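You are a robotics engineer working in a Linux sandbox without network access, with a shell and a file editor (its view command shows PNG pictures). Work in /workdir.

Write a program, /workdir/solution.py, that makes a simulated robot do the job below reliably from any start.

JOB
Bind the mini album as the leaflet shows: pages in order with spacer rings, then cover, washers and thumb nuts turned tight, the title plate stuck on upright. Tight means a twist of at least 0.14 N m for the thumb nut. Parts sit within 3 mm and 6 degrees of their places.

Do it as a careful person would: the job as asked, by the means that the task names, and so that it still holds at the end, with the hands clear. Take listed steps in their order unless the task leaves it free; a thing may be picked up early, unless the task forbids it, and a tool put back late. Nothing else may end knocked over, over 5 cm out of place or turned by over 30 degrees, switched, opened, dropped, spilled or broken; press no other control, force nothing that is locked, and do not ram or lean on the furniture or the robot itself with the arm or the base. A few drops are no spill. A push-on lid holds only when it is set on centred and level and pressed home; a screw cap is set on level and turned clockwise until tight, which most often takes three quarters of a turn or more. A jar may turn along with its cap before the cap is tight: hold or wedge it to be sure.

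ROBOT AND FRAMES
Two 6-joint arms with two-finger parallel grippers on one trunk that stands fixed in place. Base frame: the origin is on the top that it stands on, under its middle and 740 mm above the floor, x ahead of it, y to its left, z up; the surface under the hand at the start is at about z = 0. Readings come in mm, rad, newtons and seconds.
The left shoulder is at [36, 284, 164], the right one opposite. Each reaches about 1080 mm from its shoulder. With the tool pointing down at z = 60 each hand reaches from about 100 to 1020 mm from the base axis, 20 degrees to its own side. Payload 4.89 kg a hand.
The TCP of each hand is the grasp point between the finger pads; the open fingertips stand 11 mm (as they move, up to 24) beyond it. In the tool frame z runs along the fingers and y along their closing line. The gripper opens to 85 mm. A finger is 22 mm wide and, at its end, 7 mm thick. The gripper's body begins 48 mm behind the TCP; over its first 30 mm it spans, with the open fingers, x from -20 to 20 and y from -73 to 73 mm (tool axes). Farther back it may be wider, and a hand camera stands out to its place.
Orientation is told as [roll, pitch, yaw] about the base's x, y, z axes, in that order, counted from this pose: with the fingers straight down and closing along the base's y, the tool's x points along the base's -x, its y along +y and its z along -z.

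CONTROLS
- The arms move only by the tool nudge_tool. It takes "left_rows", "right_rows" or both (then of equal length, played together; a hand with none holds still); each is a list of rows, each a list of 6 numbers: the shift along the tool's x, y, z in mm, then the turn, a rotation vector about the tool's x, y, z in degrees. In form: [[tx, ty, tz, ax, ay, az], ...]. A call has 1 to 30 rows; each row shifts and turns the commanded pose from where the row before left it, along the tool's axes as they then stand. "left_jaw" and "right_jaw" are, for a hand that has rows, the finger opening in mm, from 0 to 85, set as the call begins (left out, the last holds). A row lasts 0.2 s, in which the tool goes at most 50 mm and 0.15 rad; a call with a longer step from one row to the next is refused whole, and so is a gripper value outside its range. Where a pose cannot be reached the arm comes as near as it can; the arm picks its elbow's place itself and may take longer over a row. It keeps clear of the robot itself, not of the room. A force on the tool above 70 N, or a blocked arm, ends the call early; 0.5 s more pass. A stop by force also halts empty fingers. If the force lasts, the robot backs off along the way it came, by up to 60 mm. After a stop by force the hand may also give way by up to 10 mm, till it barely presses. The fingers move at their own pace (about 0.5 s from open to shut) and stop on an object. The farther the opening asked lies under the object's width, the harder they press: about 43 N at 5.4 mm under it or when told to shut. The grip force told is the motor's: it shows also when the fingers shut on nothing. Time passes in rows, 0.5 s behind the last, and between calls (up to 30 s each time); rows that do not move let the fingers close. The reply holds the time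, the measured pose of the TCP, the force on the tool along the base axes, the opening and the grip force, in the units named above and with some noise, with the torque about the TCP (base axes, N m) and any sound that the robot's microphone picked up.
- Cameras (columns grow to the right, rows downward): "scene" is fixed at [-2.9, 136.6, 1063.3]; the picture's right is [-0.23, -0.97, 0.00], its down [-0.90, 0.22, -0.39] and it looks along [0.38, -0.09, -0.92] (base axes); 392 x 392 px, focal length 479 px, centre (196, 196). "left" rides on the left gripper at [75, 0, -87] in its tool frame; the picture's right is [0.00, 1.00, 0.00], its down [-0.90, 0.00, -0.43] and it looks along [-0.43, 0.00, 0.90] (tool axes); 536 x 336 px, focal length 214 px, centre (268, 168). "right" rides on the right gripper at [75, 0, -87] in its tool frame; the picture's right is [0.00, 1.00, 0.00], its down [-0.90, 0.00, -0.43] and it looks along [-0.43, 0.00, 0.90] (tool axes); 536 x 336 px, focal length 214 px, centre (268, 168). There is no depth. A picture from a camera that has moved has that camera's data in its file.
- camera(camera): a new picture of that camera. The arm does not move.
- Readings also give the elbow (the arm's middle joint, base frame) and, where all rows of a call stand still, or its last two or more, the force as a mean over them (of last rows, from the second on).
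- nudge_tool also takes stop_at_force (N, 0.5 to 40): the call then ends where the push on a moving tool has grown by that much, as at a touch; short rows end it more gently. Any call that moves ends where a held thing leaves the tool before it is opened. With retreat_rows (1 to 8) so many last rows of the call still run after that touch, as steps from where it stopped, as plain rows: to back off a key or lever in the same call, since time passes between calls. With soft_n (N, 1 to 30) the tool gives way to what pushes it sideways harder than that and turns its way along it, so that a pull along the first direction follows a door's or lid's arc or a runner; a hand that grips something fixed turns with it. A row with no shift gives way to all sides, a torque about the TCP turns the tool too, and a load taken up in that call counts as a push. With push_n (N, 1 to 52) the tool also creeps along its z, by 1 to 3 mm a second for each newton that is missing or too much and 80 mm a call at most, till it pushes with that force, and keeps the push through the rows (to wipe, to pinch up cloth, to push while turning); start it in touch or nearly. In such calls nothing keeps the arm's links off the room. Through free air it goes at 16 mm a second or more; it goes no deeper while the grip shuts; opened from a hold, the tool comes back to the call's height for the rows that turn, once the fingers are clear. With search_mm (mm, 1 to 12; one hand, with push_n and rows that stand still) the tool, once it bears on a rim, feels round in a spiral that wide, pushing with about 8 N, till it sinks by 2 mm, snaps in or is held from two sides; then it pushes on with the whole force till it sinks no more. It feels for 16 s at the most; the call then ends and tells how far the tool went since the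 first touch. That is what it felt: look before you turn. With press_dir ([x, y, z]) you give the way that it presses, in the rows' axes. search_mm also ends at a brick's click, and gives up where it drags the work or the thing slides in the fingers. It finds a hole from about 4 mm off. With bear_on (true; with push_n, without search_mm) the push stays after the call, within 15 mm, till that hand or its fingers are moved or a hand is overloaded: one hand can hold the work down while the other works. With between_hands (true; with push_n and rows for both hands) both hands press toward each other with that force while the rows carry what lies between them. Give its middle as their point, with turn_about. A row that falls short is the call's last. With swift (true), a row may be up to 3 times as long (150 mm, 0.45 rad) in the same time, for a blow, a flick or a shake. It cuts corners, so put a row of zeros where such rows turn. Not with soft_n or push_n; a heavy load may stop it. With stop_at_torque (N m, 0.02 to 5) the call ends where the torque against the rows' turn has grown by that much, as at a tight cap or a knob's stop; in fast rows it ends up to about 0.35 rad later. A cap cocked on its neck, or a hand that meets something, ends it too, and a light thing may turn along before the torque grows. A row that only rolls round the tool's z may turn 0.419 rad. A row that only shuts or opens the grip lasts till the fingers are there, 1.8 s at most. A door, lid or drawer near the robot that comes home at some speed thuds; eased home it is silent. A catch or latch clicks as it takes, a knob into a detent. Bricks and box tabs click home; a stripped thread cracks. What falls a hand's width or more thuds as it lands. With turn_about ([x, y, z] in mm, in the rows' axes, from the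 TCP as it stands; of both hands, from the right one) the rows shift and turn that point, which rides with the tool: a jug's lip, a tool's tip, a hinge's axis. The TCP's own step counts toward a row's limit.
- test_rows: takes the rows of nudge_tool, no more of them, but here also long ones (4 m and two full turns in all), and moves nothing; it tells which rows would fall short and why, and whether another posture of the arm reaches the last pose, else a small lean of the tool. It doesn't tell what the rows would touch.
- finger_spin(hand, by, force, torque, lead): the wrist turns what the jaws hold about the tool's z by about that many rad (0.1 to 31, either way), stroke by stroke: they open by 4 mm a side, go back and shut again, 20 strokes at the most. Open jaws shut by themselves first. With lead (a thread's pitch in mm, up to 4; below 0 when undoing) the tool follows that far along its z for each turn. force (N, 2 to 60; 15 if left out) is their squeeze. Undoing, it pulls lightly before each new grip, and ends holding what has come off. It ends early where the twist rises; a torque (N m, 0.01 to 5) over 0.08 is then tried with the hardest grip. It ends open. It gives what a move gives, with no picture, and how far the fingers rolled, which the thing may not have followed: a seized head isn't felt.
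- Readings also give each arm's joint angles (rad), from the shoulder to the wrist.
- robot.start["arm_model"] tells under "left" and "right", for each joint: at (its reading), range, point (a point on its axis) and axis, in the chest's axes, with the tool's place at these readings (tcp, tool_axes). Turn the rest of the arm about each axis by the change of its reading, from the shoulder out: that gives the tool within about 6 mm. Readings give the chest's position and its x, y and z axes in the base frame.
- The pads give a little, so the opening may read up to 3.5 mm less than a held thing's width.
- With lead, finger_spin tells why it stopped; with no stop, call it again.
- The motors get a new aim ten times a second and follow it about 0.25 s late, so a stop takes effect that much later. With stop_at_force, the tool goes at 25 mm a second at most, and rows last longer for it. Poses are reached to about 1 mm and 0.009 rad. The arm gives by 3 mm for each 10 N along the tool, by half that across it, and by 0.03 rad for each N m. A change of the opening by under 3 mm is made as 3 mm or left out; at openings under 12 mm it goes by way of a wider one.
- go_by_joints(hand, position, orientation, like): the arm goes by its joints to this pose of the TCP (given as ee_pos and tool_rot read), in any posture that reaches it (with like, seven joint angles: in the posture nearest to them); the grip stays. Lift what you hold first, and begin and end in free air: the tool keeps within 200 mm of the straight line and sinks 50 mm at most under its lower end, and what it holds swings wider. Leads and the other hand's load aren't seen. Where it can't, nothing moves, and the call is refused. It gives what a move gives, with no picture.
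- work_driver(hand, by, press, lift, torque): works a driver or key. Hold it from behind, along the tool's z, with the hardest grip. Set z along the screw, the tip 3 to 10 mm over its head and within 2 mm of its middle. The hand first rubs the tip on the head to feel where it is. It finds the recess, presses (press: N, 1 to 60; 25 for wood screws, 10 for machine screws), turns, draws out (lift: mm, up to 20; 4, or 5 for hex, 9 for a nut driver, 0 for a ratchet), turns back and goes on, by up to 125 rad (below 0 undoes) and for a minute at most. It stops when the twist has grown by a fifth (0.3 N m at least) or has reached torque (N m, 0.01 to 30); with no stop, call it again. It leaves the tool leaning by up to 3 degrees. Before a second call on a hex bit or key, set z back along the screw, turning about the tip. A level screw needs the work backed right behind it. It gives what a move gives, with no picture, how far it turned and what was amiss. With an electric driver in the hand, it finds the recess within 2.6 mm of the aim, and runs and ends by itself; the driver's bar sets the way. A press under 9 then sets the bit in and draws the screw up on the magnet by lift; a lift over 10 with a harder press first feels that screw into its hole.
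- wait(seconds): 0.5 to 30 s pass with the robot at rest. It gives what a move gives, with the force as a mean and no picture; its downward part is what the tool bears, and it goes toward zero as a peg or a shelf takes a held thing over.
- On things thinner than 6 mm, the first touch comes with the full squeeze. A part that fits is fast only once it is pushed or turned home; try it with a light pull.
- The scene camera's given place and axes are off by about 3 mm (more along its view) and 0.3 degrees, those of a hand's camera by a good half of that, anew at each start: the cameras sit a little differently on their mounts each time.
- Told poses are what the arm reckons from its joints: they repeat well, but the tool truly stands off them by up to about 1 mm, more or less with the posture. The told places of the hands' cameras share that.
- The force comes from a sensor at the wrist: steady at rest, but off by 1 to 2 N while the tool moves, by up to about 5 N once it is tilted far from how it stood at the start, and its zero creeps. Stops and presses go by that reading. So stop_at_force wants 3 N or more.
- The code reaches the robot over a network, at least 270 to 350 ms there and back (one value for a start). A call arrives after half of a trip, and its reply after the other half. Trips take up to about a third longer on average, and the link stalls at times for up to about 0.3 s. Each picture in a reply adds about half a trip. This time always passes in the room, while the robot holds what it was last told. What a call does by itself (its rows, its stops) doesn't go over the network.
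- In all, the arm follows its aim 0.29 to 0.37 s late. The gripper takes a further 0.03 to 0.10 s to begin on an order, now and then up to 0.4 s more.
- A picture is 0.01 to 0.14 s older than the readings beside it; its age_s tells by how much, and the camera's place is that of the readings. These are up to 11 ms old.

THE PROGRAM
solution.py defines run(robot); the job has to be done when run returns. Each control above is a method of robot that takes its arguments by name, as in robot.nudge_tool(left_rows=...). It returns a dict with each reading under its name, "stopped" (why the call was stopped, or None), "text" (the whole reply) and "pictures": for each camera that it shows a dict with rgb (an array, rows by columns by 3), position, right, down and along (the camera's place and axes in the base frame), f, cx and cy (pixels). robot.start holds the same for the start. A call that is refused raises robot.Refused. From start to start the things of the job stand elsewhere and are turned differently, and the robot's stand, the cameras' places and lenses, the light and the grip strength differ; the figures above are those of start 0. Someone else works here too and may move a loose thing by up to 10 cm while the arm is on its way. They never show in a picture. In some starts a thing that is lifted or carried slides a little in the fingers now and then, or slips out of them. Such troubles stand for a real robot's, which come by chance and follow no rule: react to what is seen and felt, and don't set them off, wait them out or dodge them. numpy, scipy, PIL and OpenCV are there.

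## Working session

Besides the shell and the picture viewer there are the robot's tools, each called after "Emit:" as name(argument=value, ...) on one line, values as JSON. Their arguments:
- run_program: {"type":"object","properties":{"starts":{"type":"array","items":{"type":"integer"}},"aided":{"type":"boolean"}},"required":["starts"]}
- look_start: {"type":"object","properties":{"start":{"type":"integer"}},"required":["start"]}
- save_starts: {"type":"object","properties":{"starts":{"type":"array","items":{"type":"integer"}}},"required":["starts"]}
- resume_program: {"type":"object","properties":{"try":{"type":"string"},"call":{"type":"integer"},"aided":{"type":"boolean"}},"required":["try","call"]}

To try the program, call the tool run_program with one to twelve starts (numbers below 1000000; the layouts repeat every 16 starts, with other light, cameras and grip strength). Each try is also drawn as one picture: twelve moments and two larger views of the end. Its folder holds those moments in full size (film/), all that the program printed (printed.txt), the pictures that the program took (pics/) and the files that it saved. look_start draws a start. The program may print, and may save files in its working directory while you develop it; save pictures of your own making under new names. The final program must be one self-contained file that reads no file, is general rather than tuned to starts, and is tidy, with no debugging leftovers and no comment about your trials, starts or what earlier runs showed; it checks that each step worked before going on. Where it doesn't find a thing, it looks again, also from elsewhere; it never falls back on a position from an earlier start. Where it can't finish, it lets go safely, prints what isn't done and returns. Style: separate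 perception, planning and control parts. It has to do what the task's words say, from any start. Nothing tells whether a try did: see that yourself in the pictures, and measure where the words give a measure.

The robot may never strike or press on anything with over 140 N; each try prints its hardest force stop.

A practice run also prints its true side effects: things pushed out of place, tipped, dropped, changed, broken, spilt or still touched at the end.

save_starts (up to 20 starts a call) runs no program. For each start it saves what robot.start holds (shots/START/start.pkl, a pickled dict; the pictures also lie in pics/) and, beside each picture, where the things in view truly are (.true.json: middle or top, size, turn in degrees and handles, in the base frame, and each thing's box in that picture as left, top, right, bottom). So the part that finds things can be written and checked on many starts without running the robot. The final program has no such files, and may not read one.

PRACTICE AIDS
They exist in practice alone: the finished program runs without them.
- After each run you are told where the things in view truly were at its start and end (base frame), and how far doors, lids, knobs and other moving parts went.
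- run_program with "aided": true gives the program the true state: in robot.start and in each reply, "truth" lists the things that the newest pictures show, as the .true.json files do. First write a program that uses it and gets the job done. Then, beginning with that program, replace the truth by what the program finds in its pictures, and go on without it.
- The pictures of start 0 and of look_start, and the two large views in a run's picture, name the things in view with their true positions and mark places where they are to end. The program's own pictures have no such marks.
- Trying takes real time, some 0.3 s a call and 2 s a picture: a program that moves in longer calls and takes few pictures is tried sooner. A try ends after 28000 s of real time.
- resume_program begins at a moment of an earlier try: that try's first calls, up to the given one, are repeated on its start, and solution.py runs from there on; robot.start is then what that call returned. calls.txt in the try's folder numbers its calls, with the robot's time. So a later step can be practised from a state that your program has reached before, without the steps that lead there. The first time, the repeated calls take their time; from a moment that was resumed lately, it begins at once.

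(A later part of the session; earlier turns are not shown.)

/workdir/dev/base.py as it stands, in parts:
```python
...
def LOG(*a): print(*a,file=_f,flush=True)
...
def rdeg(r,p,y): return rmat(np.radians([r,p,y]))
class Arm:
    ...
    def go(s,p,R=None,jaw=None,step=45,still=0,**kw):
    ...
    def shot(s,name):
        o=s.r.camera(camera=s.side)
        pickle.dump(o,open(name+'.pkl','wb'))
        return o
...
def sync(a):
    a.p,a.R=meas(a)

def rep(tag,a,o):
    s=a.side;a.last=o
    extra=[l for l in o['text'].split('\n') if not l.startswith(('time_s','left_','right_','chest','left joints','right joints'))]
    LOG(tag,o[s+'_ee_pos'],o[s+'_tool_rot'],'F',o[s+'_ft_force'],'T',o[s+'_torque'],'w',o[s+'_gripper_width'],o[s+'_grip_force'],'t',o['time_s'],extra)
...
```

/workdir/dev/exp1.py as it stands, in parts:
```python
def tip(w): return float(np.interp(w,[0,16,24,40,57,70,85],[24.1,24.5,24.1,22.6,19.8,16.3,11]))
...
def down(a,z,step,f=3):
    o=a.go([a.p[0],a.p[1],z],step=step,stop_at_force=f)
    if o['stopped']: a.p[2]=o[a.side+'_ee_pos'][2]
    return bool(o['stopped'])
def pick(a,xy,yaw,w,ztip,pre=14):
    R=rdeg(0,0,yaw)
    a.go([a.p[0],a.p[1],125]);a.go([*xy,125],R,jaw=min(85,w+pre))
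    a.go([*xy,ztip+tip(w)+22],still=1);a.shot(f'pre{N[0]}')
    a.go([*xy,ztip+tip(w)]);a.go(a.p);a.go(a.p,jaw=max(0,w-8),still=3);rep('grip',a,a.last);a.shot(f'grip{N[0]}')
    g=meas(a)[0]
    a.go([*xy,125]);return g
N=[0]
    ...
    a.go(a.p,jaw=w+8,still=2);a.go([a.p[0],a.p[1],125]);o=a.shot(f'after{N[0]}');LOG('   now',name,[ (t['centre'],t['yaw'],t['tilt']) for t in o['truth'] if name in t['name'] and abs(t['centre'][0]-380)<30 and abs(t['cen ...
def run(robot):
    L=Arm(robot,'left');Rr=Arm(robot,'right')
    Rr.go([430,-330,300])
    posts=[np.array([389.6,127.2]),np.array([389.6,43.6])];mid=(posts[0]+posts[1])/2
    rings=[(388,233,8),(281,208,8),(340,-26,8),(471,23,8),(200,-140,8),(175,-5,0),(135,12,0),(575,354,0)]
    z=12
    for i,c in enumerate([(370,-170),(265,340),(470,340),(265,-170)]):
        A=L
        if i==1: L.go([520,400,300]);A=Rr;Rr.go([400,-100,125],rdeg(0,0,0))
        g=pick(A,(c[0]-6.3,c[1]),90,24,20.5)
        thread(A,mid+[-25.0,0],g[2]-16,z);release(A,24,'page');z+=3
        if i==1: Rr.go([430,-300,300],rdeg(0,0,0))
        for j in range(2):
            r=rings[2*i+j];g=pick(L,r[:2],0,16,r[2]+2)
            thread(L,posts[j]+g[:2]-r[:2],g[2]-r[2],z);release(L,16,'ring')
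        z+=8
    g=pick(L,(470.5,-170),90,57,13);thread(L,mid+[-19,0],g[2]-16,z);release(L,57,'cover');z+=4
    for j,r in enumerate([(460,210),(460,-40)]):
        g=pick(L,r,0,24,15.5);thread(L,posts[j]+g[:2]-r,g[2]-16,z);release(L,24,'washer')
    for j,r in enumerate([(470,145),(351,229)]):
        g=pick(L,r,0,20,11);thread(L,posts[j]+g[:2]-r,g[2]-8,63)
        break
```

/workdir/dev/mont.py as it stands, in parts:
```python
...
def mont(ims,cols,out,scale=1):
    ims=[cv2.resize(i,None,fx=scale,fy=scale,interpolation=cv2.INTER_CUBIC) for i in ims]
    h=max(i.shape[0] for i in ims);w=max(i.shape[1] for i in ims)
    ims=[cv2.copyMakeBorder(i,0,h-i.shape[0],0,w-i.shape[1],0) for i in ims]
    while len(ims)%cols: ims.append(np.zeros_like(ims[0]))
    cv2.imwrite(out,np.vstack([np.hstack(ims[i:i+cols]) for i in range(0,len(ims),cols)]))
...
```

Emit:
resume_program(try="009_start0", call=359, aided=true)

```text
start 0: the program ran to its end; ended at 753 s after 9 calls; force stops 0; side effects: none; picture: runs/010_start0/film.png
truly, at the start (base frame, mm): album page middle [370.0, -170.0, 21.0], turned -90.0 degrees; spacer ring middle [471.0, 23.0, 12.0], turned -134.0 degrees; spacer ring middle [281.0, 208.0, 12.0], turned 68.0 degrees; album page middle [265.0, 340.0, 21.0], turned -90.0 degrees; spacer ring middle [175.0, -5.0, 4.0], turned -117.0 degrees; spacer ring middle [135.0, 12.0, 4.0], turned -107.0 degrees; album page middle [470.0, 340.0, 21.0], turned -90.0 degrees; spacer ring middle [388.0, 233.0, 12.0], turned 178.0 degrees; spacer ring middle [340.0, -26.0, 12.0], turned -156.0 degrees; album page middle [265.0, -170.0, 21.0], turned -90.0 degrees; spacer ring middle [575.0, 354.0, 4.0], turned -108.0 degrees; spacer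 ring middle [200.0, -140.0, 12.0], turned -157.0 degrees; album front cover middle [471.0, -170.0, 18.0], turned -90.0 degrees; title plate middle [370.0, 340.0, 19.0], turned -90.0 degrees; flower washer middle [460.0, 210.0, 18.0], turned -90.0 degrees; flower washer middle [460.0, -40.0, 18.0], turned -90.0 degrees
truly, at the end (base frame, mm): album page middle [370.0, 84.0, 17.0], turned -89.0 degrees; spacer ring middle [253.0, 118.0, 12.0], turned 61.0 degrees; album page middle [370.0, 85.0, 28.0], turned -90.0 degrees; album page middle [370.0, 85.0, 39.0], turned -90.0 degrees; album page middle [370.0, 84.0, 50.0], turned -89.0 degrees; album front cover middle [370.0, 85.0, 57.0], turned -89.0 degrees; title plate middle [370.0, 340.0, 19.0], turned -90.0 degrees; flower washer middle [389.0, 127.0, 60.0], turned -90.0 degrees; flower washer middle [390.0, 43.0, 60.0], turned -89.0 degrees; thumb nut middle [389.0, 127.0, 68.0], turned 179.0 degrees; thumb nut middle [347.0, 235.0, 14.0], turned -70.0 degrees; album back cover middle [370.0, 85.0, 40.0], turned -89.0 degrees; album project board middle [355.0, 85.0, 8.0], turned -90.0 degrees; album leaflet middle [621.0, 77.0, 133.0], turned -91.0 degrees; cotton napkin middle [354.0, -388.0, 23.0], its own corners [[360.0, -398.0, 1.0], [314.0, -485.0, 1.0], [379.0, -414.0, 1.0], [401.0, -266.0, 1.0]], 21% lying open
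```

```bash
cd /workdir; cat runs/010*/log.txt | cut -c1-500
```

```text
    n0 []
touch True [389.9, 127.3, 94.2] [0.0, 0.0, -0.004] F [0.2, -0.2, 1.1] T [0.05, 0.02, 0.0] w 20.3 42.8 t 597.1 ["stopped in row 6 (left hand): the force on the tool changed by as much as was asked; the commanded pose now lies on the row's line, as far along as the tool got"]
    n1 []
spin [390.4, 127.1, 93.1] [-0.002, 0.003, -3.14] F [0.1, 0.0, 0.4] T [0.02, 0.03, 0.0] w 31.1 0.0 t 616.4 ['fingers rolled: 6.283', 'strokes: 3']
    s0 []
time_s: 616.4
left_ee_pos: [390.4, 127.1, 93.1]
left_tool_rot: [-0.002, 0.003, -3.14]
left_ft_force: [0.1, 0.0, 0.4]
left_mean force: [0.17, 0.02, 0.41]
left_torque: [0.02, 0.03, 0.0]
left_gripper_width: 31.1
left_grip_force: 0.0
left_joint angles: [0.419, 0.049, 0.0, 2.225, 2.278, 1.574, -2.721]
left_elbow: [75.9, 405.2, 589.0]
right_ee_pos: [429.0, -299.5, 300.6]
right_tool_rot: [-0.004, 0.0, 0.004]
right_ft_force: [-0.3, 0.5, -0.6]
right_mean force: [-0.3, 0.6, -0.49]
right_torque: [-0.07, -0.02, -0.01]
right_gripper_width: 31.5
right_grip_force: 0.1
right_joint angles: [-0.035, -0.302, 0.0, 1.943, 1.639, 1.574, -0.038]
right_elbow: [-65.9, -409.0, 570.0]
chest position: [0.0, 0.1, 163.8]
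chest axes: [[1.0, 0.0, 0.0], [0.0, 1.0, 0.0], [0.0, 0.0, 1.0]]
fingers rolled: 6.283
strokes: 3
spin [389.4, 127.5, 90.3] [-0.007, -0.005, -3.136] F [0.1, 0.3, 0.4] T [-0.04, 0.01, -0.01] w 31.1 0.1 t 686.7 ['fingers rolled: 18.85', 'strokes: 7']
    s1 []
spin [389.9, 126.8, 88.9] [0.003, 0.019, -0.513] F [0.2, 0.6, 0.0] T [-0.08, 0.03, -0.01] w 30.1 0.0 t 752.8 ['fingers rolled: 13.404', 'strokes: 7', 'stopped: the twist at the wrist rose to the torque asked for']
    s2 []
```

```bash
cd /workdir; cat dev/base.py > solution.py; python3 - <<'EOF' >> solution.py
s=open('dev/exp1.py').read()
print(s[:s.index('def run(')])
print('''
def run(robot):
    L=Arm(robot,'left');Z=[[0]*6]
    def st(tag,n='nut'):
        o=L.shot(tag);LOG('   ',tag,[(t['centre'],t['yaw'],t['tilt']) for t in o['truth'] if n in t['name']])
    s=down(L,80,0.6,4);rep(f'touch {s}',L,L.last)
    for k in range(5):
        o=robot.finger_spin(hand='left',by=31,force=15,torque=0.2,lead=0.8);rep('spin',L,o)
        if o['stopped']: break
    sync(L);L.go(L.p,jaw=0,still=3);rep('grip',L,L.last)
    for k in range(26):
        o=robot.nudge_tool(left_rows=[[0,0,0,0,0,(0.5 if k<8 else 2 if k<16 else 5)]]+Z*2);rep('turn',L,o)
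    sync(L);L.go(L.p,jaw=32,still=2);L.go(L.p+[0,0,30]);L.go([380,85,135],rdeg(0,0,0));st('nutdone')
    N[0]=50
    g=pick(L,(370,340),90,22,17.5);st('plate','plate')
    drop=g[2]-16
    L.go([361.5,85,125]);L.go([361.5,85,59.5+drop+8],still=1);st('plate1','plate')
    down(L,59.5+drop-3,0.6,3);rep('touch',L,L.last)
    o=robot.nudge_tool(left_rows=Z*15,push_n=15);rep('press',L,o);sync(L)
    L.go(L.p+[0,0,4]);rep('pull',L,L.last)
    L.go(L.p+[0,0,2]);rep('pull',L,L.last);st('pull','album')
    L.go(L.p+[0,0,-2]);L.go(L.p,jaw=32,still=2);L.go(L.p+[0,0,40]);L.go([380,85,135],rdeg(0,0,0));st('plate2','plate')
''')
EOF
```

```text
(no output)
```

Emit:
resume_program(try="009_start0", call=359, aided=true)

```text
start 0: the program ran to its end; ended at 840 s after 58 calls; force stops 0; side effects: al title broken; picture: runs/011_start0/film.png
truly, at the start (base frame, mm): album page middle [370.0, -170.0, 21.0], turned -90.0 degrees; spacer ring middle [471.0, 23.0, 12.0], turned -134.0 degrees; spacer ring middle [281.0, 208.0, 12.0], turned 68.0 degrees; album page middle [265.0, 340.0, 21.0], turned -90.0 degrees; spacer ring middle [175.0, -5.0, 4.0], turned -117.0 degrees; spacer ring middle [135.0, 12.0, 4.0], turned -107.0 degrees; album page middle [470.0, 340.0, 21.0], turned -90.0 degrees; spacer ring middle [388.0, 233.0, 12.0], turned 178.0 degrees; spacer ring middle [340.0, -26.0, 12.0], turned -156.0 degrees; album page middle [265.0, -170.0, 21.0], turned -90.0 degrees; spacer ring middle [575.0, 354.0, 4.0], turned -108.0 degrees; spacer ring middle [200.0, -140.0, 12.0], turned -157.0 degrees; album front cover middle [471.0, -170.0, 18.0], turned -90.0 degrees; title plate middle [370.0, 340.0, 19.0], turned -90.0 degrees; flower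 washer middle [460.0, 210.0, 18.0], turned -90.0 degrees; flower washer middle [460.0, -40.0, 18.0], turned -90.0 degrees
truly, at the end (base frame, mm): album page middle [369.0, 85.0, 17.0], turned -90.0 degrees; spacer ring middle [252.0, 118.0, 12.0], turned 61.0 degrees; album page middle [369.0, 85.0, 28.0], turned -90.0 degrees; album page middle [370.0, 85.0, 39.0], turned -90.0 degrees; album page middle [369.0, 85.0, 50.0], turned -90.0 degrees; album front cover middle [370.0, 85.0, 57.0], turned -90.0 degrees; title plate middle [362.0, 85.0, 62.0], turned -90.0 degrees; flower washer middle [390.0, 126.0, 60.0], turned -90.0 degrees; flower washer middle [389.0, 43.0, 60.0], turned -91.0 degrees; thumb nut middle [389.0, 127.0, 68.0], turned 137.0 degrees; thumb nut middle [347.0, 235.0, 14.0], turned -70.0 degrees; album back cover middle [370.0, 85.0, 40.0], turned -90.0 degrees; album project board middle [355.0, 85.0, 8.0], turned -90.0 degrees; album leaflet middle [621.0, 77.0, 133.0], turned -91.0 degrees; cotton napkin middle [354.0, -388.0, 23.0], its own corners [[360.0, -398.0, 1.0], [314.0, -485.0, 1.0], [379.0, -414.0, 1.0], [401.0, -266.0, 1.0]], 21% lying open
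```

```bash
cd /workdir; cat runs/011*/log.txt | cut -c1-260
```

```text
touch True [390.0, 127.2, 94.0] [0.0, 0.0, -0.004] F [-0.1, -0.3, 1.0] T [0.07, -0.01, 0.0] w 20.3 42.7 t 596.7 ["stopped in row 6 (left hand): the force on the tool changed by as much as was asked; the commanded pose now lies on the row's line, as far along a
spin [389.8, 127.6, 91.1] [0.002, 0.0, -3.135] F [0.1, -0.1, 0.4] T [0.02, 0.01, -0.01] w 31.1 0.0 t 659.6 ['fingers rolled: 18.85', 'strokes: 7']
spin [389.2, 126.5, 90.7] [-0.002, 0.0, -3.131] F [0.4, 0.3, 0.6] T [-0.03, 0.05, -0.01] w 31.1 0.1 t 719.8 ['fingers rolled: 15.708', 'strokes: 6']
spin [388.9, 127.1, 89.5] [0.008, 0.005, -0.531] F [0.1, 0.0, 0.4] T [0.0, 0.01, -0.01] w 30.1 0.0 t 753.6 ['fingers rolled: 3.979', 'strokes: 4', 'stopped: the twist at the wrist rose to the torque asked for']
grip [388.9, 127.1, 89.5] [0.008, 0.003, -0.531] F [0.0, 0.2, 0.4] T [-0.03, -0.03, 0.02] w 20.3 43.1 t 755.5 []
turn [388.9, 127.1, 89.5] [0.009, 0.004, -0.537] F [-0.4, 0.1, 0.6] T [0.01, 0.0, 0.03] w 20.3 43.1 t 757.1 []
turn [389.0, 127.1, 89.5] [0.009, 0.004, -0.545] F [0.6, -0.7, 0.3] T [0.05, 0.0, 0.07] w 20.3 42.8 t 758.6 []
turn [389.1, 127.0, 89.5] [0.009, 0.004, -0.551] F [0.8, -0.8, 0.2] T [0.0, -0.03, 0.08] w 20.3 42.7 t 760.2 []
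turn [389.4, 127.0, 89.5] [0.009, 0.002, -0.562] F [0.8, -0.3, 1.0] T [0.02, 0.09, 0.11] w 20.3 42.3 t 761.7 []
turn [389.6, 126.8, 89.6] [0.009, 0.002, -0.567] F [0.8, -0.9, 0.1] T [0.06, -0.01, 0.07] w 20.3 43.0 t 763.2 []
turn [389.2, 126.9, 89.9] [0.011, -0.002, -0.576] F [2.0, -0.5, 0.7] T [-0.03, -0.1, 0.14] w 20.3 42.2 t 764.8 []
turn [389.4, 127.0, 89.7] [0.009, 0.005, -0.587] F [0.4, -0.1, 1.5] T [0.04, 0.08, 0.11] w 20.3 42.8 t 766.3 []
turn [389.5, 126.9, 89.7] [0.009, 0.005, -0.593] F [0.9, -0.3, 0.4] T [-0.03, -0.02, 0.07] w 20.3 42.9 t 767.8 []
turn [389.6, 127.0, 89.7] [0.007, 0.005, -0.63] F [0.8, 0.0, 0.2] T [0.04, 0.02, 0.12] w 20.3 43.6 t 769.4 []
turn [389.7, 127.0, 89.6] [0.007, 0.005, -0.663] F [0.4, -0.1, 0.4] T [0.01, 0.02, 0.11] w 20.3 42.6 t 770.9 []
turn [389.7, 127.0, 89.6] [0.007, 0.004, -0.7] F [1.0, 0.0, 0.2] T [-0.01, 0.05, 0.11] w 20.3 42.7 t 772.5 []
turn [389.7, 127.1, 89.6] [0.005, 0.003, -0.731] F [0.6, -1.0, 0.3] T [0.05, -0.01, 0.11] w 20.3 42.7 t 774.0 []
turn [389.3, 127.2, 89.8] [0.008, 0.0, -0.77] F [2.6, -0.9, 0.8] T [0.01, -0.1, 0.15] w 20.3 42.7 t 775.6 []
turn [389.5, 127.2, 89.8] [0.007, 0.005, -0.801] F [0.6, -0.4, 0.2] T [-0.05, 0.01, 0.16] w 20.3 43.1 t 777.1 []
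turn [389.6, 127.2, 89.7] [0.007, 0.005, -0.837] F [0.9, -0.3, 0.8] T [0.09, 0.08, 0.12] w 20.3 42.5 t 778.7 []
turn [389.7, 127.1, 89.7] [0.007, 0.007, -0.873] F [0.7, 0.5, 0.6] T [-0.02, 0.1, 0.18] w 20.3 42.6 t 780.2 []
turn [389.8, 127.2, 89.6] [0.005, 0.007, -0.956] F [0.7, -0.4, 0.2] T [-0.02, -0.01, 0.17] w 20.3 43.1 t 781.8 []
turn [389.4, 127.0, 89.8] [0.01, 0.005, -1.042] F [2.7, 1.9, 0.6] T [-0.01, -0.07, 0.19] w 20.3 42.6 t 783.3 []
turn [389.7, 127.1, 89.7] [0.007, 0.007, -1.132] F [0.9, 0.1, 0.4] T [-0.06, -0.01, 0.22] w 20.3 42.5 t 784.9 []
turn [389.5, 127.0, 89.9] [0.01, 0.005, -1.218] F [2.6, -0.6, 1.0] T [-0.01, -0.03, 0.29] w 20.3 43.0 t 786.4 []
turn [389.7, 127.1, 89.9] [0.005, 0.011, -1.305] F [1.3, 0.4, 0.3] T [0.04, 0.0, 0.22] w 20.3 42.5 t 787.9 []
turn [389.7, 127.2, 89.8] [0.003, 0.012, -1.396] F [0.8, 0.3, 0.3] T [0.04, 0.03, 0.22] w 20.6 42.9 t 789.5 []
turn [389.3, 126.7, 90.1] [0.009, 0.011, -1.48] F [3.0, -1.0, 0.9] T [0.03, -0.06, 0.16] w 20.6 42.9 t 791.1 []
turn [389.7, 127.1, 90.0] [0.0, 0.007, -1.574] F [0.9, 0.3, 0.2] T [-0.04, 0.0, 0.12] w 20.6 42.6 t 792.6 []
turn [389.8, 127.1, 89.9] [0.0, 0.007, -1.658] F [0.8, 0.2, -0.1] T [0.03, 0.0, 0.05] w 20.6 42.5 t 794.1 []
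turn [389.4, 127.0, 90.0] [0.002, 0.009, -1.748] F [0.4, 0.6, 0.5] T [-0.01, 0.1, 0.0] w 20.3 42.8 t 795.7 []
    nutdone [([390.0, 127.0, 68.0], 137.0, 0), ([347.0, 235.0, 14.0], -70.0, 0)]
grip [370.2, 339.8, 41.8] [0.002, -0.004, 1.571] F [0.2, 0.2, 0.4] T [-0.02, 0.02, -0.01] w 16.1 9.8 t 813.9 ['heard: crack']
    plate [([369.0, 340.0, 103.0], -91.0, 0)]
    plate1 [([361.0, 86.0, 71.0], -91.0, 0)]
touch [361.8, 85.5, 84.1] [0.002, -0.004, 1.571] F [0.7, 0.2, 1.0] T [-0.03, 0.08, 0.0] w 15.7 9.2 t 825.1 ["stopped in row 19 (left hand): the force on the tool changed by as much as was asked; the commanded pose now lies on the row's line, as far along as th
press [362.3, 84.5, 81.9] [-0.009, 0.002, 1.573] F [-0.2, 1.3, 13.9] T [0.04, -0.01, 0.02] w 15.7 18.9 t 829.0 []
RESYNC [362.3  84.5  85.9] [ 0.   0.  -3.5] [-0.     0.002 -0.   ] []
pull [362.3, 84.5, 82.4] [-0.007, 0.002, 1.573] F [1.6, 0.8, 5.8] T [-0.03, -0.04, 0.01] w 15.7 18.3 t 830.1 []
pull [361.1, 84.9, 83.0] [-0.003, 0.002, 1.573] F [1.2, 0.3, 1.9] T [-0.07, 0.02, -0.01] w 15.0 19.0 t 831.3 []
    pull [([370.0, 85.0, 17.0], -90.0, 0), ([369.0, 85.0, 28.0], -90.0, 0), ([370.0, 84.0, 39.0], -90.0, 0), ([369.0, 85.0, 50.0], -90.0, 1), ([370.0, 85.0, 57.0], -90.0, 0), ([370.0, 85.0, 40.0], -90.0, 0), ([355.0, 85.0, 8.0], -90.0, 0), ([621.0, 77.0, 133.0
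RESYNC [362.06  84.58  82.12] [-0.4  0.6  0.8] [0.004 0.008 0.   ] ['stopped in row 1 (left hand): the held thing left the tool; the commanded pose is now the measured one']
left go [362.1  84.6  82.1] -> [361.7, 85.2, 82.9] [0.002, -0.002, 1.573] F [0.3, 0.3, 2.5] w 14.0 0.0 stopped in row 1 (left hand): the held thing left the tool; the commanded pose is now the measured one [] t 833.1
    plate2 [([362.0, 85.0, 62.0], -90.0, 0)]
```

```bash
cd /workdir; cat dev/base.py > solution.py; python3 - <<'EOF' >> solution.py
s=open('dev/exp1.py').read()
print(s[:s.index('def run(')])
print('''
def run(robot):
    t0=time.time();LOG('start',t0)
    L=Arm(robot,'left');Z=[[0]*6]
    c=np.array([t['centre'] for t in robot.start['truth'] if 'title' in t['name']][0][:2])
    def st(tag,n='plate'):
        o=L.shot(tag);LOG('   ',tag,[(t['centre'],t['yaw'],t['tilt']) for t in o['truth'] if n in t['name']])
    mode=int(round(robot.start['left_ee_pos'][0]))
    L.go([*c,125],rdeg(0,0,90),jaw=34)
    if mode in (523,524):
        L.go([c[0],c[1]-30,125],rdeg(0,0,90));L.go([c[0],c[1]-45,70],rdeg(35,0,90)@np.eye(3) if 0 else rdeg(0,-35,90),still=2);st('side')
        L.go([*c,125],rdeg(0,0,90))
    L.go([*c,17.5+24.2],still=1);L.go(L.p);st('pre')
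    for w in (22.5,22,21.5,21,20.5,20,19.5,19,18,17,16,15):
        L.go(L.p,jaw=27,still=2)
        o=L.go(L.p,jaw=w,still=3);rep(f'grip {w}',L,o)
        if 'crack' in o['text']: break
    st('post');LOG('end',time.time())
''')
EOF
```

```text
(no output)
```

Emit:
run_program(starts=[0,4,13], aided=true)

```text
start 0: the program ran to its end; ended at 35 s after 21 calls; force stops 0; side effects: al title broken; picture: runs/012_start0/film.png
truly, at the start (base frame, mm): album page middle [370.0, -170.0, 21.0], turned -90.0 degrees; spacer ring middle [471.0, 23.0, 12.0], turned -134.0 degrees; spacer ring middle [281.0, 208.0, 12.0], turned 68.0 degrees; album page middle [265.0, 340.0, 21.0], turned -90.0 degrees; spacer ring middle [175.0, -5.0, 4.0], turned -117.0 degrees; spacer ring middle [135.0, 12.0, 4.0], turned -107.0 degrees; album page middle [470.0, 340.0, 21.0], turned -90.0 degrees; spacer ring middle [388.0, 233.0, 12.0], turned 178.0 degrees; spacer ring middle [340.0, -26.0, 12.0], turned -156.0 degrees; album page middle [265.0, -170.0, 21.0], turned -90.0 degrees; spacer ring middle [575.0, 354.0, 4.0], turned -108.0 degrees; spacer ring middle [200.0, -140.0, 12.0], turned -157.0 degrees; album front cover middle [471.0, -170.0, 18.0], turned -90.0 degrees; title plate middle [370.0, 340.0, 19.0], turned -90.0 degrees; flower washer middle [460.0, 210.0, 18.0], turned -90.0 degrees; flower washer middle [460.0, -40.0, 18.0], turned -90.0 degrees
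truly, at the end (base frame, mm): album page middle [370.0, -170.0, 21.0], turned -90.0 degrees; spacer ring middle [471.0, 23.0, 12.0], turned -134.0 degrees; spacer ring middle [281.0, 208.0, 12.0], turned 68.0 degrees; album page middle [265.0, 340.0, 21.0], turned -90.0 degrees; spacer ring middle [175.0, -5.0, 4.0], turned -117.0 degrees; spacer ring middle [135.0, 12.0, 4.0], turned -107.0 degrees; album page middle [470.0, 340.0, 21.0], turned -90.0 degrees; spacer ring middle [388.0, 233.0, 12.0], turned 178.0 degrees; spacer ring middle [340.0, -26.0, 12.0], turned -156.0 degrees; album page middle [265.0, -170.0, 21.0], turned -90.0 degrees; spacer ring middle [575.0, 354.0, 4.0], turned -108.0 degrees; spacer ring middle [200.0, -140.0, 12.0], turned -157.0 degrees; album front cover middle [471.0, -170.0, 18.0], turned -90.0 degrees; title plate middle [370.0, 340.0, 19.0], turned -89.0 degrees; flower washer middle [460.0, 210.0, 18.0], turned -90.0 degrees; flower washer middle [460.0, -40.0, 18.0], turned -90.0 degrees

start 4: the program ran to its end; ended at 51 s after 29 calls; force stops 0; side effects: al title broken; al title is still touched; picture: runs/012_start4/film.png
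truly, at the start (base frame, mm): album page middle [370.0, -270.0, 21.0], turned -90.0 degrees; spacer ring middle [414.0, 169.0, 12.0], turned 121.0 degrees; spacer ring middle [234.0, 34.0, 12.0], turned -148.0 degrees; album page middle [265.0, 240.0, 21.0], turned -90.0 degrees; spacer ring middle [229.0, -180.0, 12.0], turned -154.0 degrees; spacer ring middle [307.0, -47.0, 12.0], turned 133.0 degrees; album page middle [470.0, 240.0, 21.0], turned -90.0 degrees; spacer ring middle [385.0, 91.0, 12.0], turned 97.0 degrees; spacer ring middle [224.0, 144.0, 12.0], turned 93.0 degrees; album page middle [265.0, -270.0, 21.0], turned -90.0 degrees; spacer ring middle [158.0, 101.0, 4.0], turned -82.0 degrees; spacer ring middle [249.0, -11.0, 12.0], turned 27.0 degrees; album front cover middle [471.0, -270.0, 18.0], turned -90.0 degrees; title plate middle [370.0, 240.0, 19.0], turned -90.0 degrees; flower washer middle [460.0, 110.0, 18.0], turned -90.0 degrees; flower washer middle [460.0, -140.0, 18.0], turned -90.0 degrees
truly, at the end (base frame, mm): album page middle [370.0, -270.0, 21.0], turned -90.0 degrees; spacer ring middle [414.0, 169.0, 12.0], turned 121.0 degrees; spacer ring middle [234.0, 34.0, 12.0], turned -148.0 degrees; album page middle [265.0, 240.0, 21.0], turned -90.0 degrees; spacer ring middle [229.0, -180.0, 12.0], turned -154.0 degrees; spacer ring middle [307.0, -47.0, 12.0], turned 133.0 degrees; album page middle [470.0, 240.0, 21.0], turned -90.0 degrees; spacer ring middle [224.0, 144.0, 12.0], turned 93.0 degrees; album page middle [265.0, -270.0, 21.0], turned -90.0 degrees; spacer ring middle [158.0, 101.0, 4.0], turned -82.0 degrees; spacer ring middle [249.0, -11.0, 12.0], turned 27.0 degrees; album front cover middle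 [471.0, -270.0, 18.0], turned -90.0 degrees; title plate middle [370.0, 240.0, 19.0], turned -90.0 degrees; flower washer middle [460.0, -140.0, 18.0], turned -90.0 degrees; thumb nut middle [388.0, -109.0, 14.0], turned -39.0 degrees; purple t-shirt middle [333.0, 479.0, 32.0], its own corners (two of the hem, then the upper outer ends) [[254.0, 475.0, 1.0], [326.0, 483.0, 1.0], [382.0, 381.0, 1.0], [278.0, 556.0, 1.0]], the middle of its top edge [417.0, 457.0, 5.0], 20% lying open

start 13: the program ran to its end; ended at 52 s after 29 calls; force stops 0; side effects: al title broken; al title is still touched; picture: runs/012_start13/film.png
truly, at the start (base frame, mm): album page middle [370.0, -270.0, 21.0], turned -90.0 degrees; spacer ring middle [257.0, 153.0, 12.0], turned 63.0 degrees; album page middle [265.0, 240.0, 21.0], turned -90.0 degrees; spacer ring middle [205.0, 198.0, 12.0], turned -176.0 degrees; spacer ring middle [139.0, 52.0, 4.0], turned 50.0 degrees; album page middle [470.0, 240.0, 21.0], turned -90.0 degrees; spacer ring middle [322.0, 308.0, 12.0], turned -13.0 degrees; album page middle [265.0, -270.0, 21.0], turned -90.0 degrees; spacer ring middle [352.0, 88.0, 12.0], turned 78.0 degrees; spacer ring middle [390.0, -140.0, 12.0], turned 11.0 degrees; album front cover middle [471.0, -270.0, 18.0], turned -90.0 degrees; title plate middle [370.0, 240.0, 19.0], turned -90.0 degrees; flower washer middle [460.0, 110.0, 18.0], turned -90.0 degrees; flower washer middle [460.0, -140.0, 18.0], turned -90.0 degrees; thumb nut middle [429.0, 153.0, 14.0], turned 67.0 degrees; thumb nut middle [544.0, 228.0, 6.0], turned -174.0 degrees
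truly, at the end (base frame, mm): album page middle [370.0, -270.0, 21.0], turned -90.0 degrees; spacer ring middle [257.0, 153.0, 12.0], turned 63.0 degrees; album page middle [265.0, 240.0, 21.0], turned -90.0 degrees; spacer ring middle [205.0, 198.0, 12.0], turned -176.0 degrees; spacer ring middle [139.0, 52.0, 4.0], turned 50.0 degrees; album page middle [470.0, 240.0, 21.0], turned -90.0 degrees; spacer ring middle [322.0, 308.0, 12.0], turned -13.0 degrees; album page middle [265.0, -270.0, 21.0], turned -90.0 degrees; spacer ring middle [352.0, 88.0, 12.0], turned 78.0 degrees; title plate middle [369.0, 240.0, 19.0], turned -90.0 degrees; thumb nut middle [429.0, 153.0, 14.0], turned 67.0 degrees; thumb nut middle [544.0, 228.0, 6.0], turned -174.0 degrees; purple t-shirt middle [333.0, 479.0, 32.0], its own corners (two of the hem, then the upper outer ends) [[254.0, 475.0, 1.0], [326.0, 483.0, 1.0], [382.0, 381.0, 1.0], [278.0, 556.0, 1.0]], the middle of its top edge [417.0, 457.0, 5.0], 20% lying open; album back cover middle [370.0, -15.0, 40.0], turned -90.0 degrees; album project board middle [355.0, -15.0, 8.0], turned -90.0 degrees; album leaflet middle [616.0, -15.0, 133.0], turned -90.0 degrees
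```

```bash
cd /workdir; for r in runs/012* runs/013* runs/014*; do sed -e 's/\[[^]]*\] \[[^]]*\] F/F/' -e 's/ T \[[^]]*\]//' $r/log.txt | cut -c1-160; done; python3 -c "
import sys;sys.path.insert(0,'dev')
from mont import *
g=lambda n:pickle.load(open(f'runs/{n}.pkl','rb'))['pictures']['left']['rgb'][::-1,::-1,::-1]
mont([g('012_start0/side')[60:240,178:358],g('012_start0/pre')[50:230,178:358],g('012_start0/post')[50:230,178:358],g('011_start0/plate')[50:230,178:358],g('011_start0/plate1')[50:230,178:358],g('011_start0/plate2')[80:260,178:358]],3,'view/a.png',3)
"
```

```text
start 1798211002.0839162
    side [([370.0, 340.0, 19.0], -90.0, 0)]
    pre [([370.0, 340.0, 19.0], -90.0, 0)]
grip 22.5 F [0.2, 0.1, 0.8] w 23.1 0.1 t 16.3 []
grip 22 F [0.1, 0.1, 0.6] w 22.0 0.5 t 19.9 []
grip 21.5 F [-0.2, 0.1, 0.6] w 21.7 1.3 t 23.4 []
grip 21 F [0.1, 0.1, 0.6] w 21.7 0.3 t 27.1 []
grip 20.5 F [0.1, 0.0, 0.5] w 21.7 2.9 t 30.8 []
RESYNC [369.61208496 340.37800977  41.98488172] [-0.  0.  0.] [ 0. -0. -0.] ['heard: crack', 'stopped in row 4 (left hand): the held thing left the tool; the co
left go [369.6 340.4  42. ] -> F [0.0, 0.0, 0.5] w 20.3 0.0 stopped in row 4 (left hand): the held thing left the tool; the commanded pose is now the measured o
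grip 20 F [0.0, 0.0, 0.5] w 20.3 0.0 t 34.2 ['heard: crack', 'stopped in row 4 (left hand): the held thing left the tool; the commanded pose is now the measured
    post [([370.0, 340.0, 19.0], -89.0, 0)]
end 1798211017.51656
start 1798211002.3264158
    pre [([370.0, 240.0, 19.0], -90.0, 0)]
grip 22.5 F [0.1, -0.1, 0.0] w 23.0 0.0 t 10.5 []
grip 22 F [0.3, 0.1, 0.2] w 21.8 0.1 t 14.2 []
grip 21.5 F [0.5, -0.2, -0.1] w 21.4 1.1 t 17.7 []
grip 21 F [0.2, 0.0, 0.1] w 21.4 0.6 t 21.7 []
grip 20.5 F [0.4, -0.3, 0.1] w 21.4 2.4 t 25.3 []
grip 20 F [0.3, -0.3, 0.3] w 21.1 3.8 t 29.0 []
grip 19.5 F [0.1, -0.3, 0.3] w 21.1 6.4 t 32.5 []
grip 19 F [0.4, -0.4, 0.8] w 20.7 7.1 t 36.3 []
grip 18 F [0.2, 0.0, 0.4] w 20.7 7.1 t 39.9 []
grip 17 F [0.2, -0.1, 0.3] w 19.5 7.9 t 43.7 []
grip 16 F [0.1, -0.3, 0.2] w 18.7 10.3 t 47.4 []
grip 15 F [0.0, 0.2, 0.1] w 17.9 11.5 t 51.2 ['heard: crack']
    post [([369.0, 240.0, 19.0], -90.0, 0)]
end 1798211028.3929012
start 1798211002.3562808
    pre [([370.0, 240.0, 19.0], -90.0, 0)]
grip 22.5 F [0.5, 0.6, 0.6] w 23.2 0.1 t 10.3 []
grip 22 F [0.5, 0.6, 0.7] w 22.0 0.0 t 13.8 []
grip 21.5 F [0.3, 0.8, 0.4] w 21.5 1.3 t 17.5 []
grip 21 F [0.4, 0.4, 0.6] w 21.5 0.4 t 21.2 []
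grip 20.5 F [0.4, 0.5, 0.6] w 21.5 2.6 t 24.9 []
RESYNC [369.81099512 239.52748779  41.36941066] [-0. -0.  0.] [ 0. -0. -0.] ['stopped in row 4 (left hand): the held thing left the tool; the commanded pose is 
left go [369.8 239.5  41.4] -> F [0.2, 0.8, 0.6] w 20.5 1.7 stopped in row 4 (left hand): the held thing left the tool; the commanded pose is now the measured o
grip 20 F [0.2, 0.8, 0.6] w 20.5 1.7 t 28.6 ['stopped in row 4 (left hand): the held thing left the tool; the commanded pose is now the measured one']
grip 19.5 F [0.4, 0.8, 0.6] w 20.5 2.6 t 32.3 []
grip 19 F [0.4, 0.5, 0.6] w 20.5 4.0 t 36.0 []
grip 18 F [0.5, 0.6, 0.5] w 20.0 6.6 t 39.7 []
grip 17 F [0.3, 0.6, 0.5] w 20.0 12.3 t 43.4 []
grip 16 F [0.4, 0.5, 0.5] w 18.5 13.0 t 47.1 []
grip 15 F [0.6, 0.2, 0.3] w 17.5 15.4 t 50.8 ['heard: crack']
    post [([370.0, 240.0, 19.0], -90.0, 0)]
end 1798211029.4006896sed: can't read runs/013*/log.txt: No such file or directory
sed: can't read runs/014*/log.txt: No such file or directory
```

View /workdir/view/a.png

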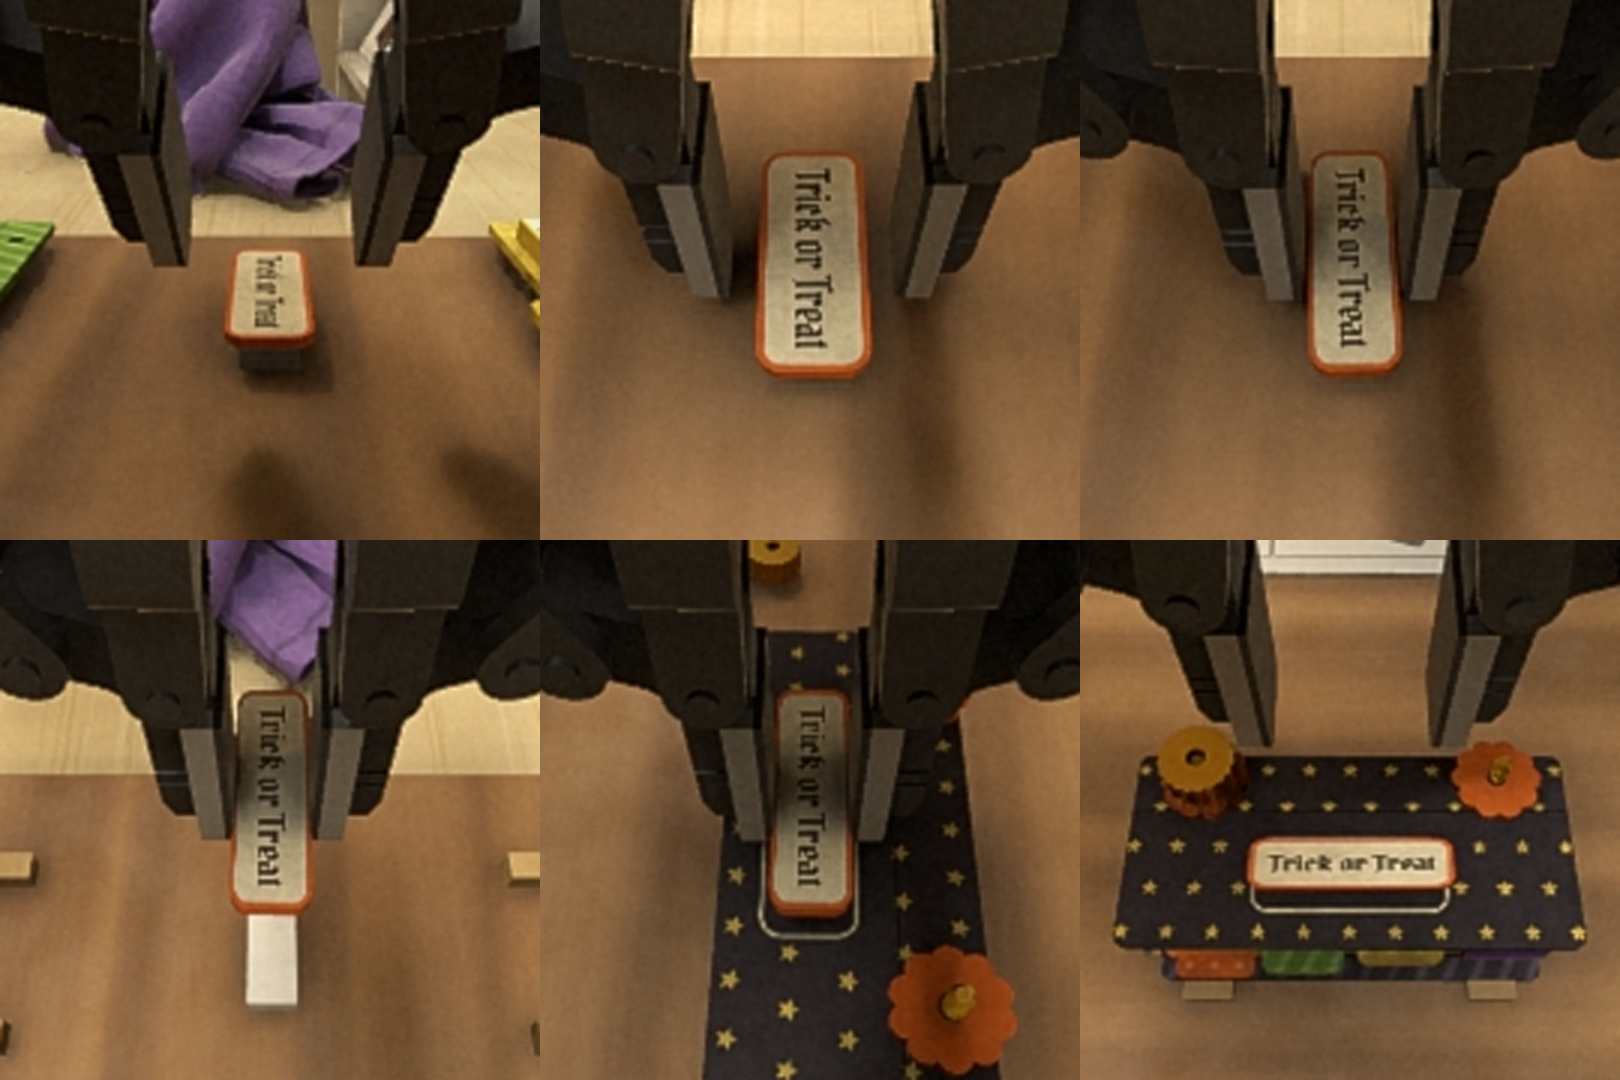

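```bash
cd /workdir; cat dev/base.py > solution.py; python3 - <<'EOF' >> solution.py
s=open('dev/exp1.py').read()
print(s[:s.index('def run(')])
print('''
def run(robot):
    L=Arm(robot,'left');Z=[[0]*6]
    c=np.array([t['centre'] for t in robot.start['truth'] if 'title' in t['name']][0][:2])
    def st(tag,n='plate'):
        o=L.shot(tag);return [(t['centre'],t['yaw'],t['tilt']) for t in o['truth'] if n in t['name']]
    x=robot.start['left_ee_pos'][0]
    zt,yaw,W={523:(17.5,90,22),553:(12,90,22),536:(17.5,0,54),607:(12,0,54)}[int(x)]
    LOG('mode',zt,yaw,W)
    L.go([*c,125],rdeg(0,0,yaw),jaw=W+12)
    p=np.array([*c,zt+tip(W)])
    L.go(p,still=1);L.go(L.p)
    for k,d in enumerate((0.5,1,1,1.5,1.5,2,2,2,2.5,2.5,3,3,4,4,5,6,7)):
        o=L.go(p,jaw=W+4,still=2)
        o=L.go(p,jaw=W-d,still=4);a=(o['left_gripper_width'],o['left_grip_force'],'crack' in o['text'],o['left_ft_force'])
        o=L.go(p+[0,0,6],step=2);b=(o['left_gripper_width'],o['left_grip_force'],'crack' in o['text'],o['left_ft_force'])
        LOG(d,a,b,st(f'up{k}'))
        o=L.go(p,step=2)
        if a[2] or b[2] or 'crack' in o['text']: break
''')
EOF
```

```text
(no output)
```

Emit:
run_program(starts=[0,4,13,1], aided=true)

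```text
start 0: the program ran to its end; ended at 51 s after 33 calls; force stops 0; side effects: al title broken; picture: runs/013_start0/film.png
truly, at the start (base frame, mm): album page middle [370.0, -170.0, 21.0], turned -90.0 degrees; spacer ring middle [471.0, 23.0, 12.0], turned -134.0 degrees; spacer ring middle [281.0, 208.0, 12.0], turned 68.0 degrees; album page middle [265.0, 340.0, 21.0], turned -90.0 degrees; spacer ring middle [175.0, -5.0, 4.0], turned -117.0 degrees; spacer ring middle [135.0, 12.0, 4.0], turned -107.0 degrees; album page middle [470.0, 340.0, 21.0], turned -90.0 degrees; spacer ring middle [388.0, 233.0, 12.0], turned 178.0 degrees; spacer ring middle [340.0, -26.0, 12.0], turned -156.0 degrees; album page middle [265.0, -170.0, 21.0], turned -90.0 degrees; spacer ring middle [575.0, 354.0, 4.0], turned -108.0 degrees; spacer ring middle [200.0, -140.0, 12.0], turned -157.0 degrees; album front cover middle [471.0, -170.0, 18.0], turned -90.0 degrees; title plate middle [370.0, 340.0, 19.0], turned -90.0 degrees; flower washer middle [460.0, 210.0, 18.0], turned -90.0 degrees; flower washer middle [460.0, -40.0, 18.0], turned -90.0 degrees
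truly, at the end (base frame, mm): album page middle [370.0, -170.0, 21.0], turned -90.0 degrees; spacer ring middle [471.0, 23.0, 12.0], turned -134.0 degrees; spacer ring middle [281.0, 208.0, 12.0], turned 68.0 degrees; album page middle [265.0, 340.0, 21.0], turned -90.0 degrees; spacer ring middle [175.0, -5.0, 4.0], turned -117.0 degrees; spacer ring middle [135.0, 12.0, 4.0], turned -107.0 degrees; album page middle [470.0, 340.0, 21.0], turned -90.0 degrees; spacer ring middle [388.0, 233.0, 12.0], turned 178.0 degrees; spacer ring middle [340.0, -26.0, 12.0], turned -156.0 degrees; album page middle [265.0, -170.0, 21.0], turned -90.0 degrees; spacer ring middle [575.0, 354.0, 4.0], turned -108.0 degrees; spacer ring middle [200.0, -140.0, 12.0], turned -157.0 degrees; album front cover middle [471.0, -170.0, 18.0], turned -90.0 degrees; title plate middle [370.0, 341.0, 19.0], turned -90.0 degrees; flower washer middle [460.0, 210.0, 18.0], turned -90.0 degrees; flower washer middle [460.0, -40.0, 18.0], turned -90.0 degrees

start 4: the program ran to its end; ended at 75 s after 48 calls; force stops 0; side effects: al title broken; picture: runs/013_start4/film.png
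truly, at the start (base frame, mm): album page middle [370.0, -270.0, 21.0], turned -90.0 degrees; spacer ring middle [414.0, 169.0, 12.0], turned 121.0 degrees; spacer ring middle [234.0, 34.0, 12.0], turned -148.0 degrees; album page middle [265.0, 240.0, 21.0], turned -90.0 degrees; spacer ring middle [229.0, -180.0, 12.0], turned -154.0 degrees; spacer ring middle [307.0, -47.0, 12.0], turned 133.0 degrees; album page middle [470.0, 240.0, 21.0], turned -90.0 degrees; spacer ring middle [385.0, 91.0, 12.0], turned 97.0 degrees; spacer ring middle [224.0, 144.0, 12.0], turned 93.0 degrees; album page middle [265.0, -270.0, 21.0], turned -90.0 degrees; spacer ring middle [158.0, 101.0, 4.0], turned -82.0 degrees; spacer ring middle [249.0, -11.0, 12.0], turned 27.0 degrees; album front cover middle [471.0, -270.0, 18.0], turned -90.0 degrees; title plate middle [370.0, 240.0, 19.0], turned -90.0 degrees; flower washer middle [460.0, 110.0, 18.0], turned -90.0 degrees; flower washer middle [460.0, -140.0, 18.0], turned -90.0 degrees
truly, at the end (base frame, mm): album page middle [370.0, -270.0, 21.0], turned -90.0 degrees; spacer ring middle [414.0, 169.0, 12.0], turned 121.0 degrees; spacer ring middle [234.0, 34.0, 12.0], turned -148.0 degrees; album page middle [265.0, 240.0, 21.0], turned -90.0 degrees; spacer ring middle [229.0, -180.0, 12.0], turned -154.0 degrees; spacer ring middle [307.0, -47.0, 12.0], turned 133.0 degrees; album page middle [470.0, 240.0, 21.0], turned -90.0 degrees; spacer ring middle [385.0, 91.0, 12.0], turned 97.0 degrees; spacer ring middle [224.0, 144.0, 12.0], turned 93.0 degrees; album page middle [265.0, -270.0, 21.0], turned -90.0 degrees; spacer ring middle [158.0, 101.0, 4.0], turned -82.0 degrees; spacer ring middle [249.0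, -11.0, 12.0], turned 27.0 degrees; album front cover middle [471.0, -270.0, 18.0], turned -90.0 degrees; title plate middle [370.0, 241.0, 19.0], turned -90.0 degrees; flower washer middle [460.0, -140.0, 18.0], turned -90.0 degrees; thumb nut middle [388.0, -109.0, 14.0], turned -39.0 degrees

start 13: the program ran to its end; ended at 68 s after 43 calls; force stops 0; side effects: al title broken; picture: runs/013_start13/film.png
truly, at the start (base frame, mm): album page middle [370.0, -270.0, 21.0], turned -90.0 degrees; spacer ring middle [257.0, 153.0, 12.0], turned 63.0 degrees; album page middle [265.0, 240.0, 21.0], turned -90.0 degrees; spacer ring middle [205.0, 198.0, 12.0], turned -176.0 degrees; spacer ring middle [139.0, 52.0, 4.0], turned 50.0 degrees; album page middle [470.0, 240.0, 21.0], turned -90.0 degrees; spacer ring middle [322.0, 308.0, 12.0], turned -13.0 degrees; album page middle [265.0, -270.0, 21.0], turned -90.0 degrees; spacer ring middle [352.0, 88.0, 12.0], turned 78.0 degrees; spacer ring middle [390.0, -140.0, 12.0], turned 11.0 degrees; album front cover middle [471.0, -270.0, 18.0], turned -90.0 degrees; title plate middle [370.0, 240.0, 19.0], turned -90.0 degrees; flower washer middle [460.0, 110.0, 18.0], turned -90.0 degrees; flower washer middle [460.0, -140.0, 18.0], turned -90.0 degrees; thumb nut middle [429.0, 153.0, 14.0], turned 67.0 degrees; thumb nut middle [544.0, 228.0, 6.0], turned -174.0 degrees
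truly, at the end (base frame, mm): album page middle [370.0, -270.0, 21.0], turned -90.0 degrees; spacer ring middle [257.0, 153.0, 12.0], turned 63.0 degrees; album page middle [265.0, 240.0, 21.0], turned -90.0 degrees; spacer ring middle [205.0, 198.0, 12.0], turned -176.0 degrees; spacer ring middle [139.0, 52.0, 4.0], turned 50.0 degrees; album page middle [470.0, 240.0, 21.0], turned -90.0 degrees; spacer ring middle [322.0, 308.0, 12.0], turned -13.0 degrees; album page middle [265.0, -270.0, 21.0], turned -90.0 degrees; spacer ring middle [352.0, 88.0, 12.0], turned 78.0 degrees; title plate middle [370.0, 241.0, 19.0], turned -90.0 degrees; thumb nut middle [429.0, 153.0, 14.0], turned 67.0 degrees; thumb nut middle [544.0, 228.0, 6.0], turned -174.0 degrees; purple t-shirt middle [333.0, 479.0, 32.0], its own corners (two of the hem, then the upper outer ends) [[254.0, 475.0, 1.0], [326.0, 483.0, 1.0], [382.0, 381.0, 1.0], [278.0, 556.0, 1.0]], the middle of its top edge [417.0, 457.0, 5.0], 20% lying open; album back cover middle [370.0, -15.0, 40.0], turned -90.0 degrees; album project board middle [355.0, -15.0, 8.0], turned -90.0 degrees; album leaflet middle [616.0, -15.0, 133.0], turned -90.0 degrees

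start 1: the program ran to its end; ended at 140 s after 88 calls; force stops 0; side effects: al title is still touched; picture: runs/013_start1/film.png
truly, at the start (base frame, mm): album page middle [370.0, -170.0, 21.0], turned -90.0 degrees; spacer ring middle [555.0, 414.0, 4.0], turned -50.0 degrees; spacer ring middle [362.0, 205.0, 12.0], turned 8.0 degrees; album page middle [265.0, 340.0, 21.0], turned -90.0 degrees; spacer ring middle [265.0, 83.0, 12.0], turned 166.0 degrees; spacer ring middle [194.0, -242.0, 12.0], turned -54.0 degrees; album page middle [470.0, 340.0, 21.0], turned -90.0 degrees; spacer ring middle [334.0, -73.0, 12.0], turned -128.0 degrees; spacer ring middle [158.0, -25.0, 4.0], turned -15.0 degrees; album page middle [265.0, -170.0, 21.0], turned -90.0 degrees; spacer ring middle [116.0, 177.0, 4.0], turned 142.0 degrees; spacer ring middle [401.0, -25.0, 12.0], turned 82.0 degrees; album front cover middle [471.0, -170.0, 18.0], turned -90.0 degrees; title plate middle [370.0, 340.0, 19.0], turned -90.0 degrees; flower washer middle [460.0, 210.0, 18.0], turned -90.0 degrees; flower washer middle [460.0, -40.0, 18.0], turned -90.0 degrees
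truly, at the end (base frame, mm): album page middle [370.0, -170.0, 21.0], turned -90.0 degrees; spacer ring middle [555.0, 414.0, 4.0], turned -50.0 degrees; spacer ring middle [362.0, 205.0, 12.0], turned 9.0 degrees; album page middle [265.0, 340.0, 21.0], turned -90.0 degrees; spacer ring middle [265.0, 83.0, 12.0], turned 166.0 degrees; spacer ring middle [194.0, -242.0, 12.0], turned -54.0 degrees; album page middle [470.0, 340.0, 21.0], turned -90.0 degrees; spacer ring middle [334.0, -73.0, 12.0], turned -128.0 degrees; spacer ring middle [158.0, -25.0, 4.0], turned -15.0 degrees; album page middle [265.0, -170.0, 21.0], turned -90.0 degrees; spacer ring middle [116.0, 177.0, 4.0], turned 142.0 degrees; spacer ring middle [401.0, -25.0, 12.0], turned 82.0 degrees; album front cover middle [471.0, -170.0, 18.0], turned -90.0 degrees; title plate middle [369.0, 340.0, 19.0], turned -90.0 degrees; flower washer middle [460.0, 210.0, 18.0], turned -90.0 degrees; flower washer middle [460.0, -40.0, 18.0], turned -90.0 degrees
```

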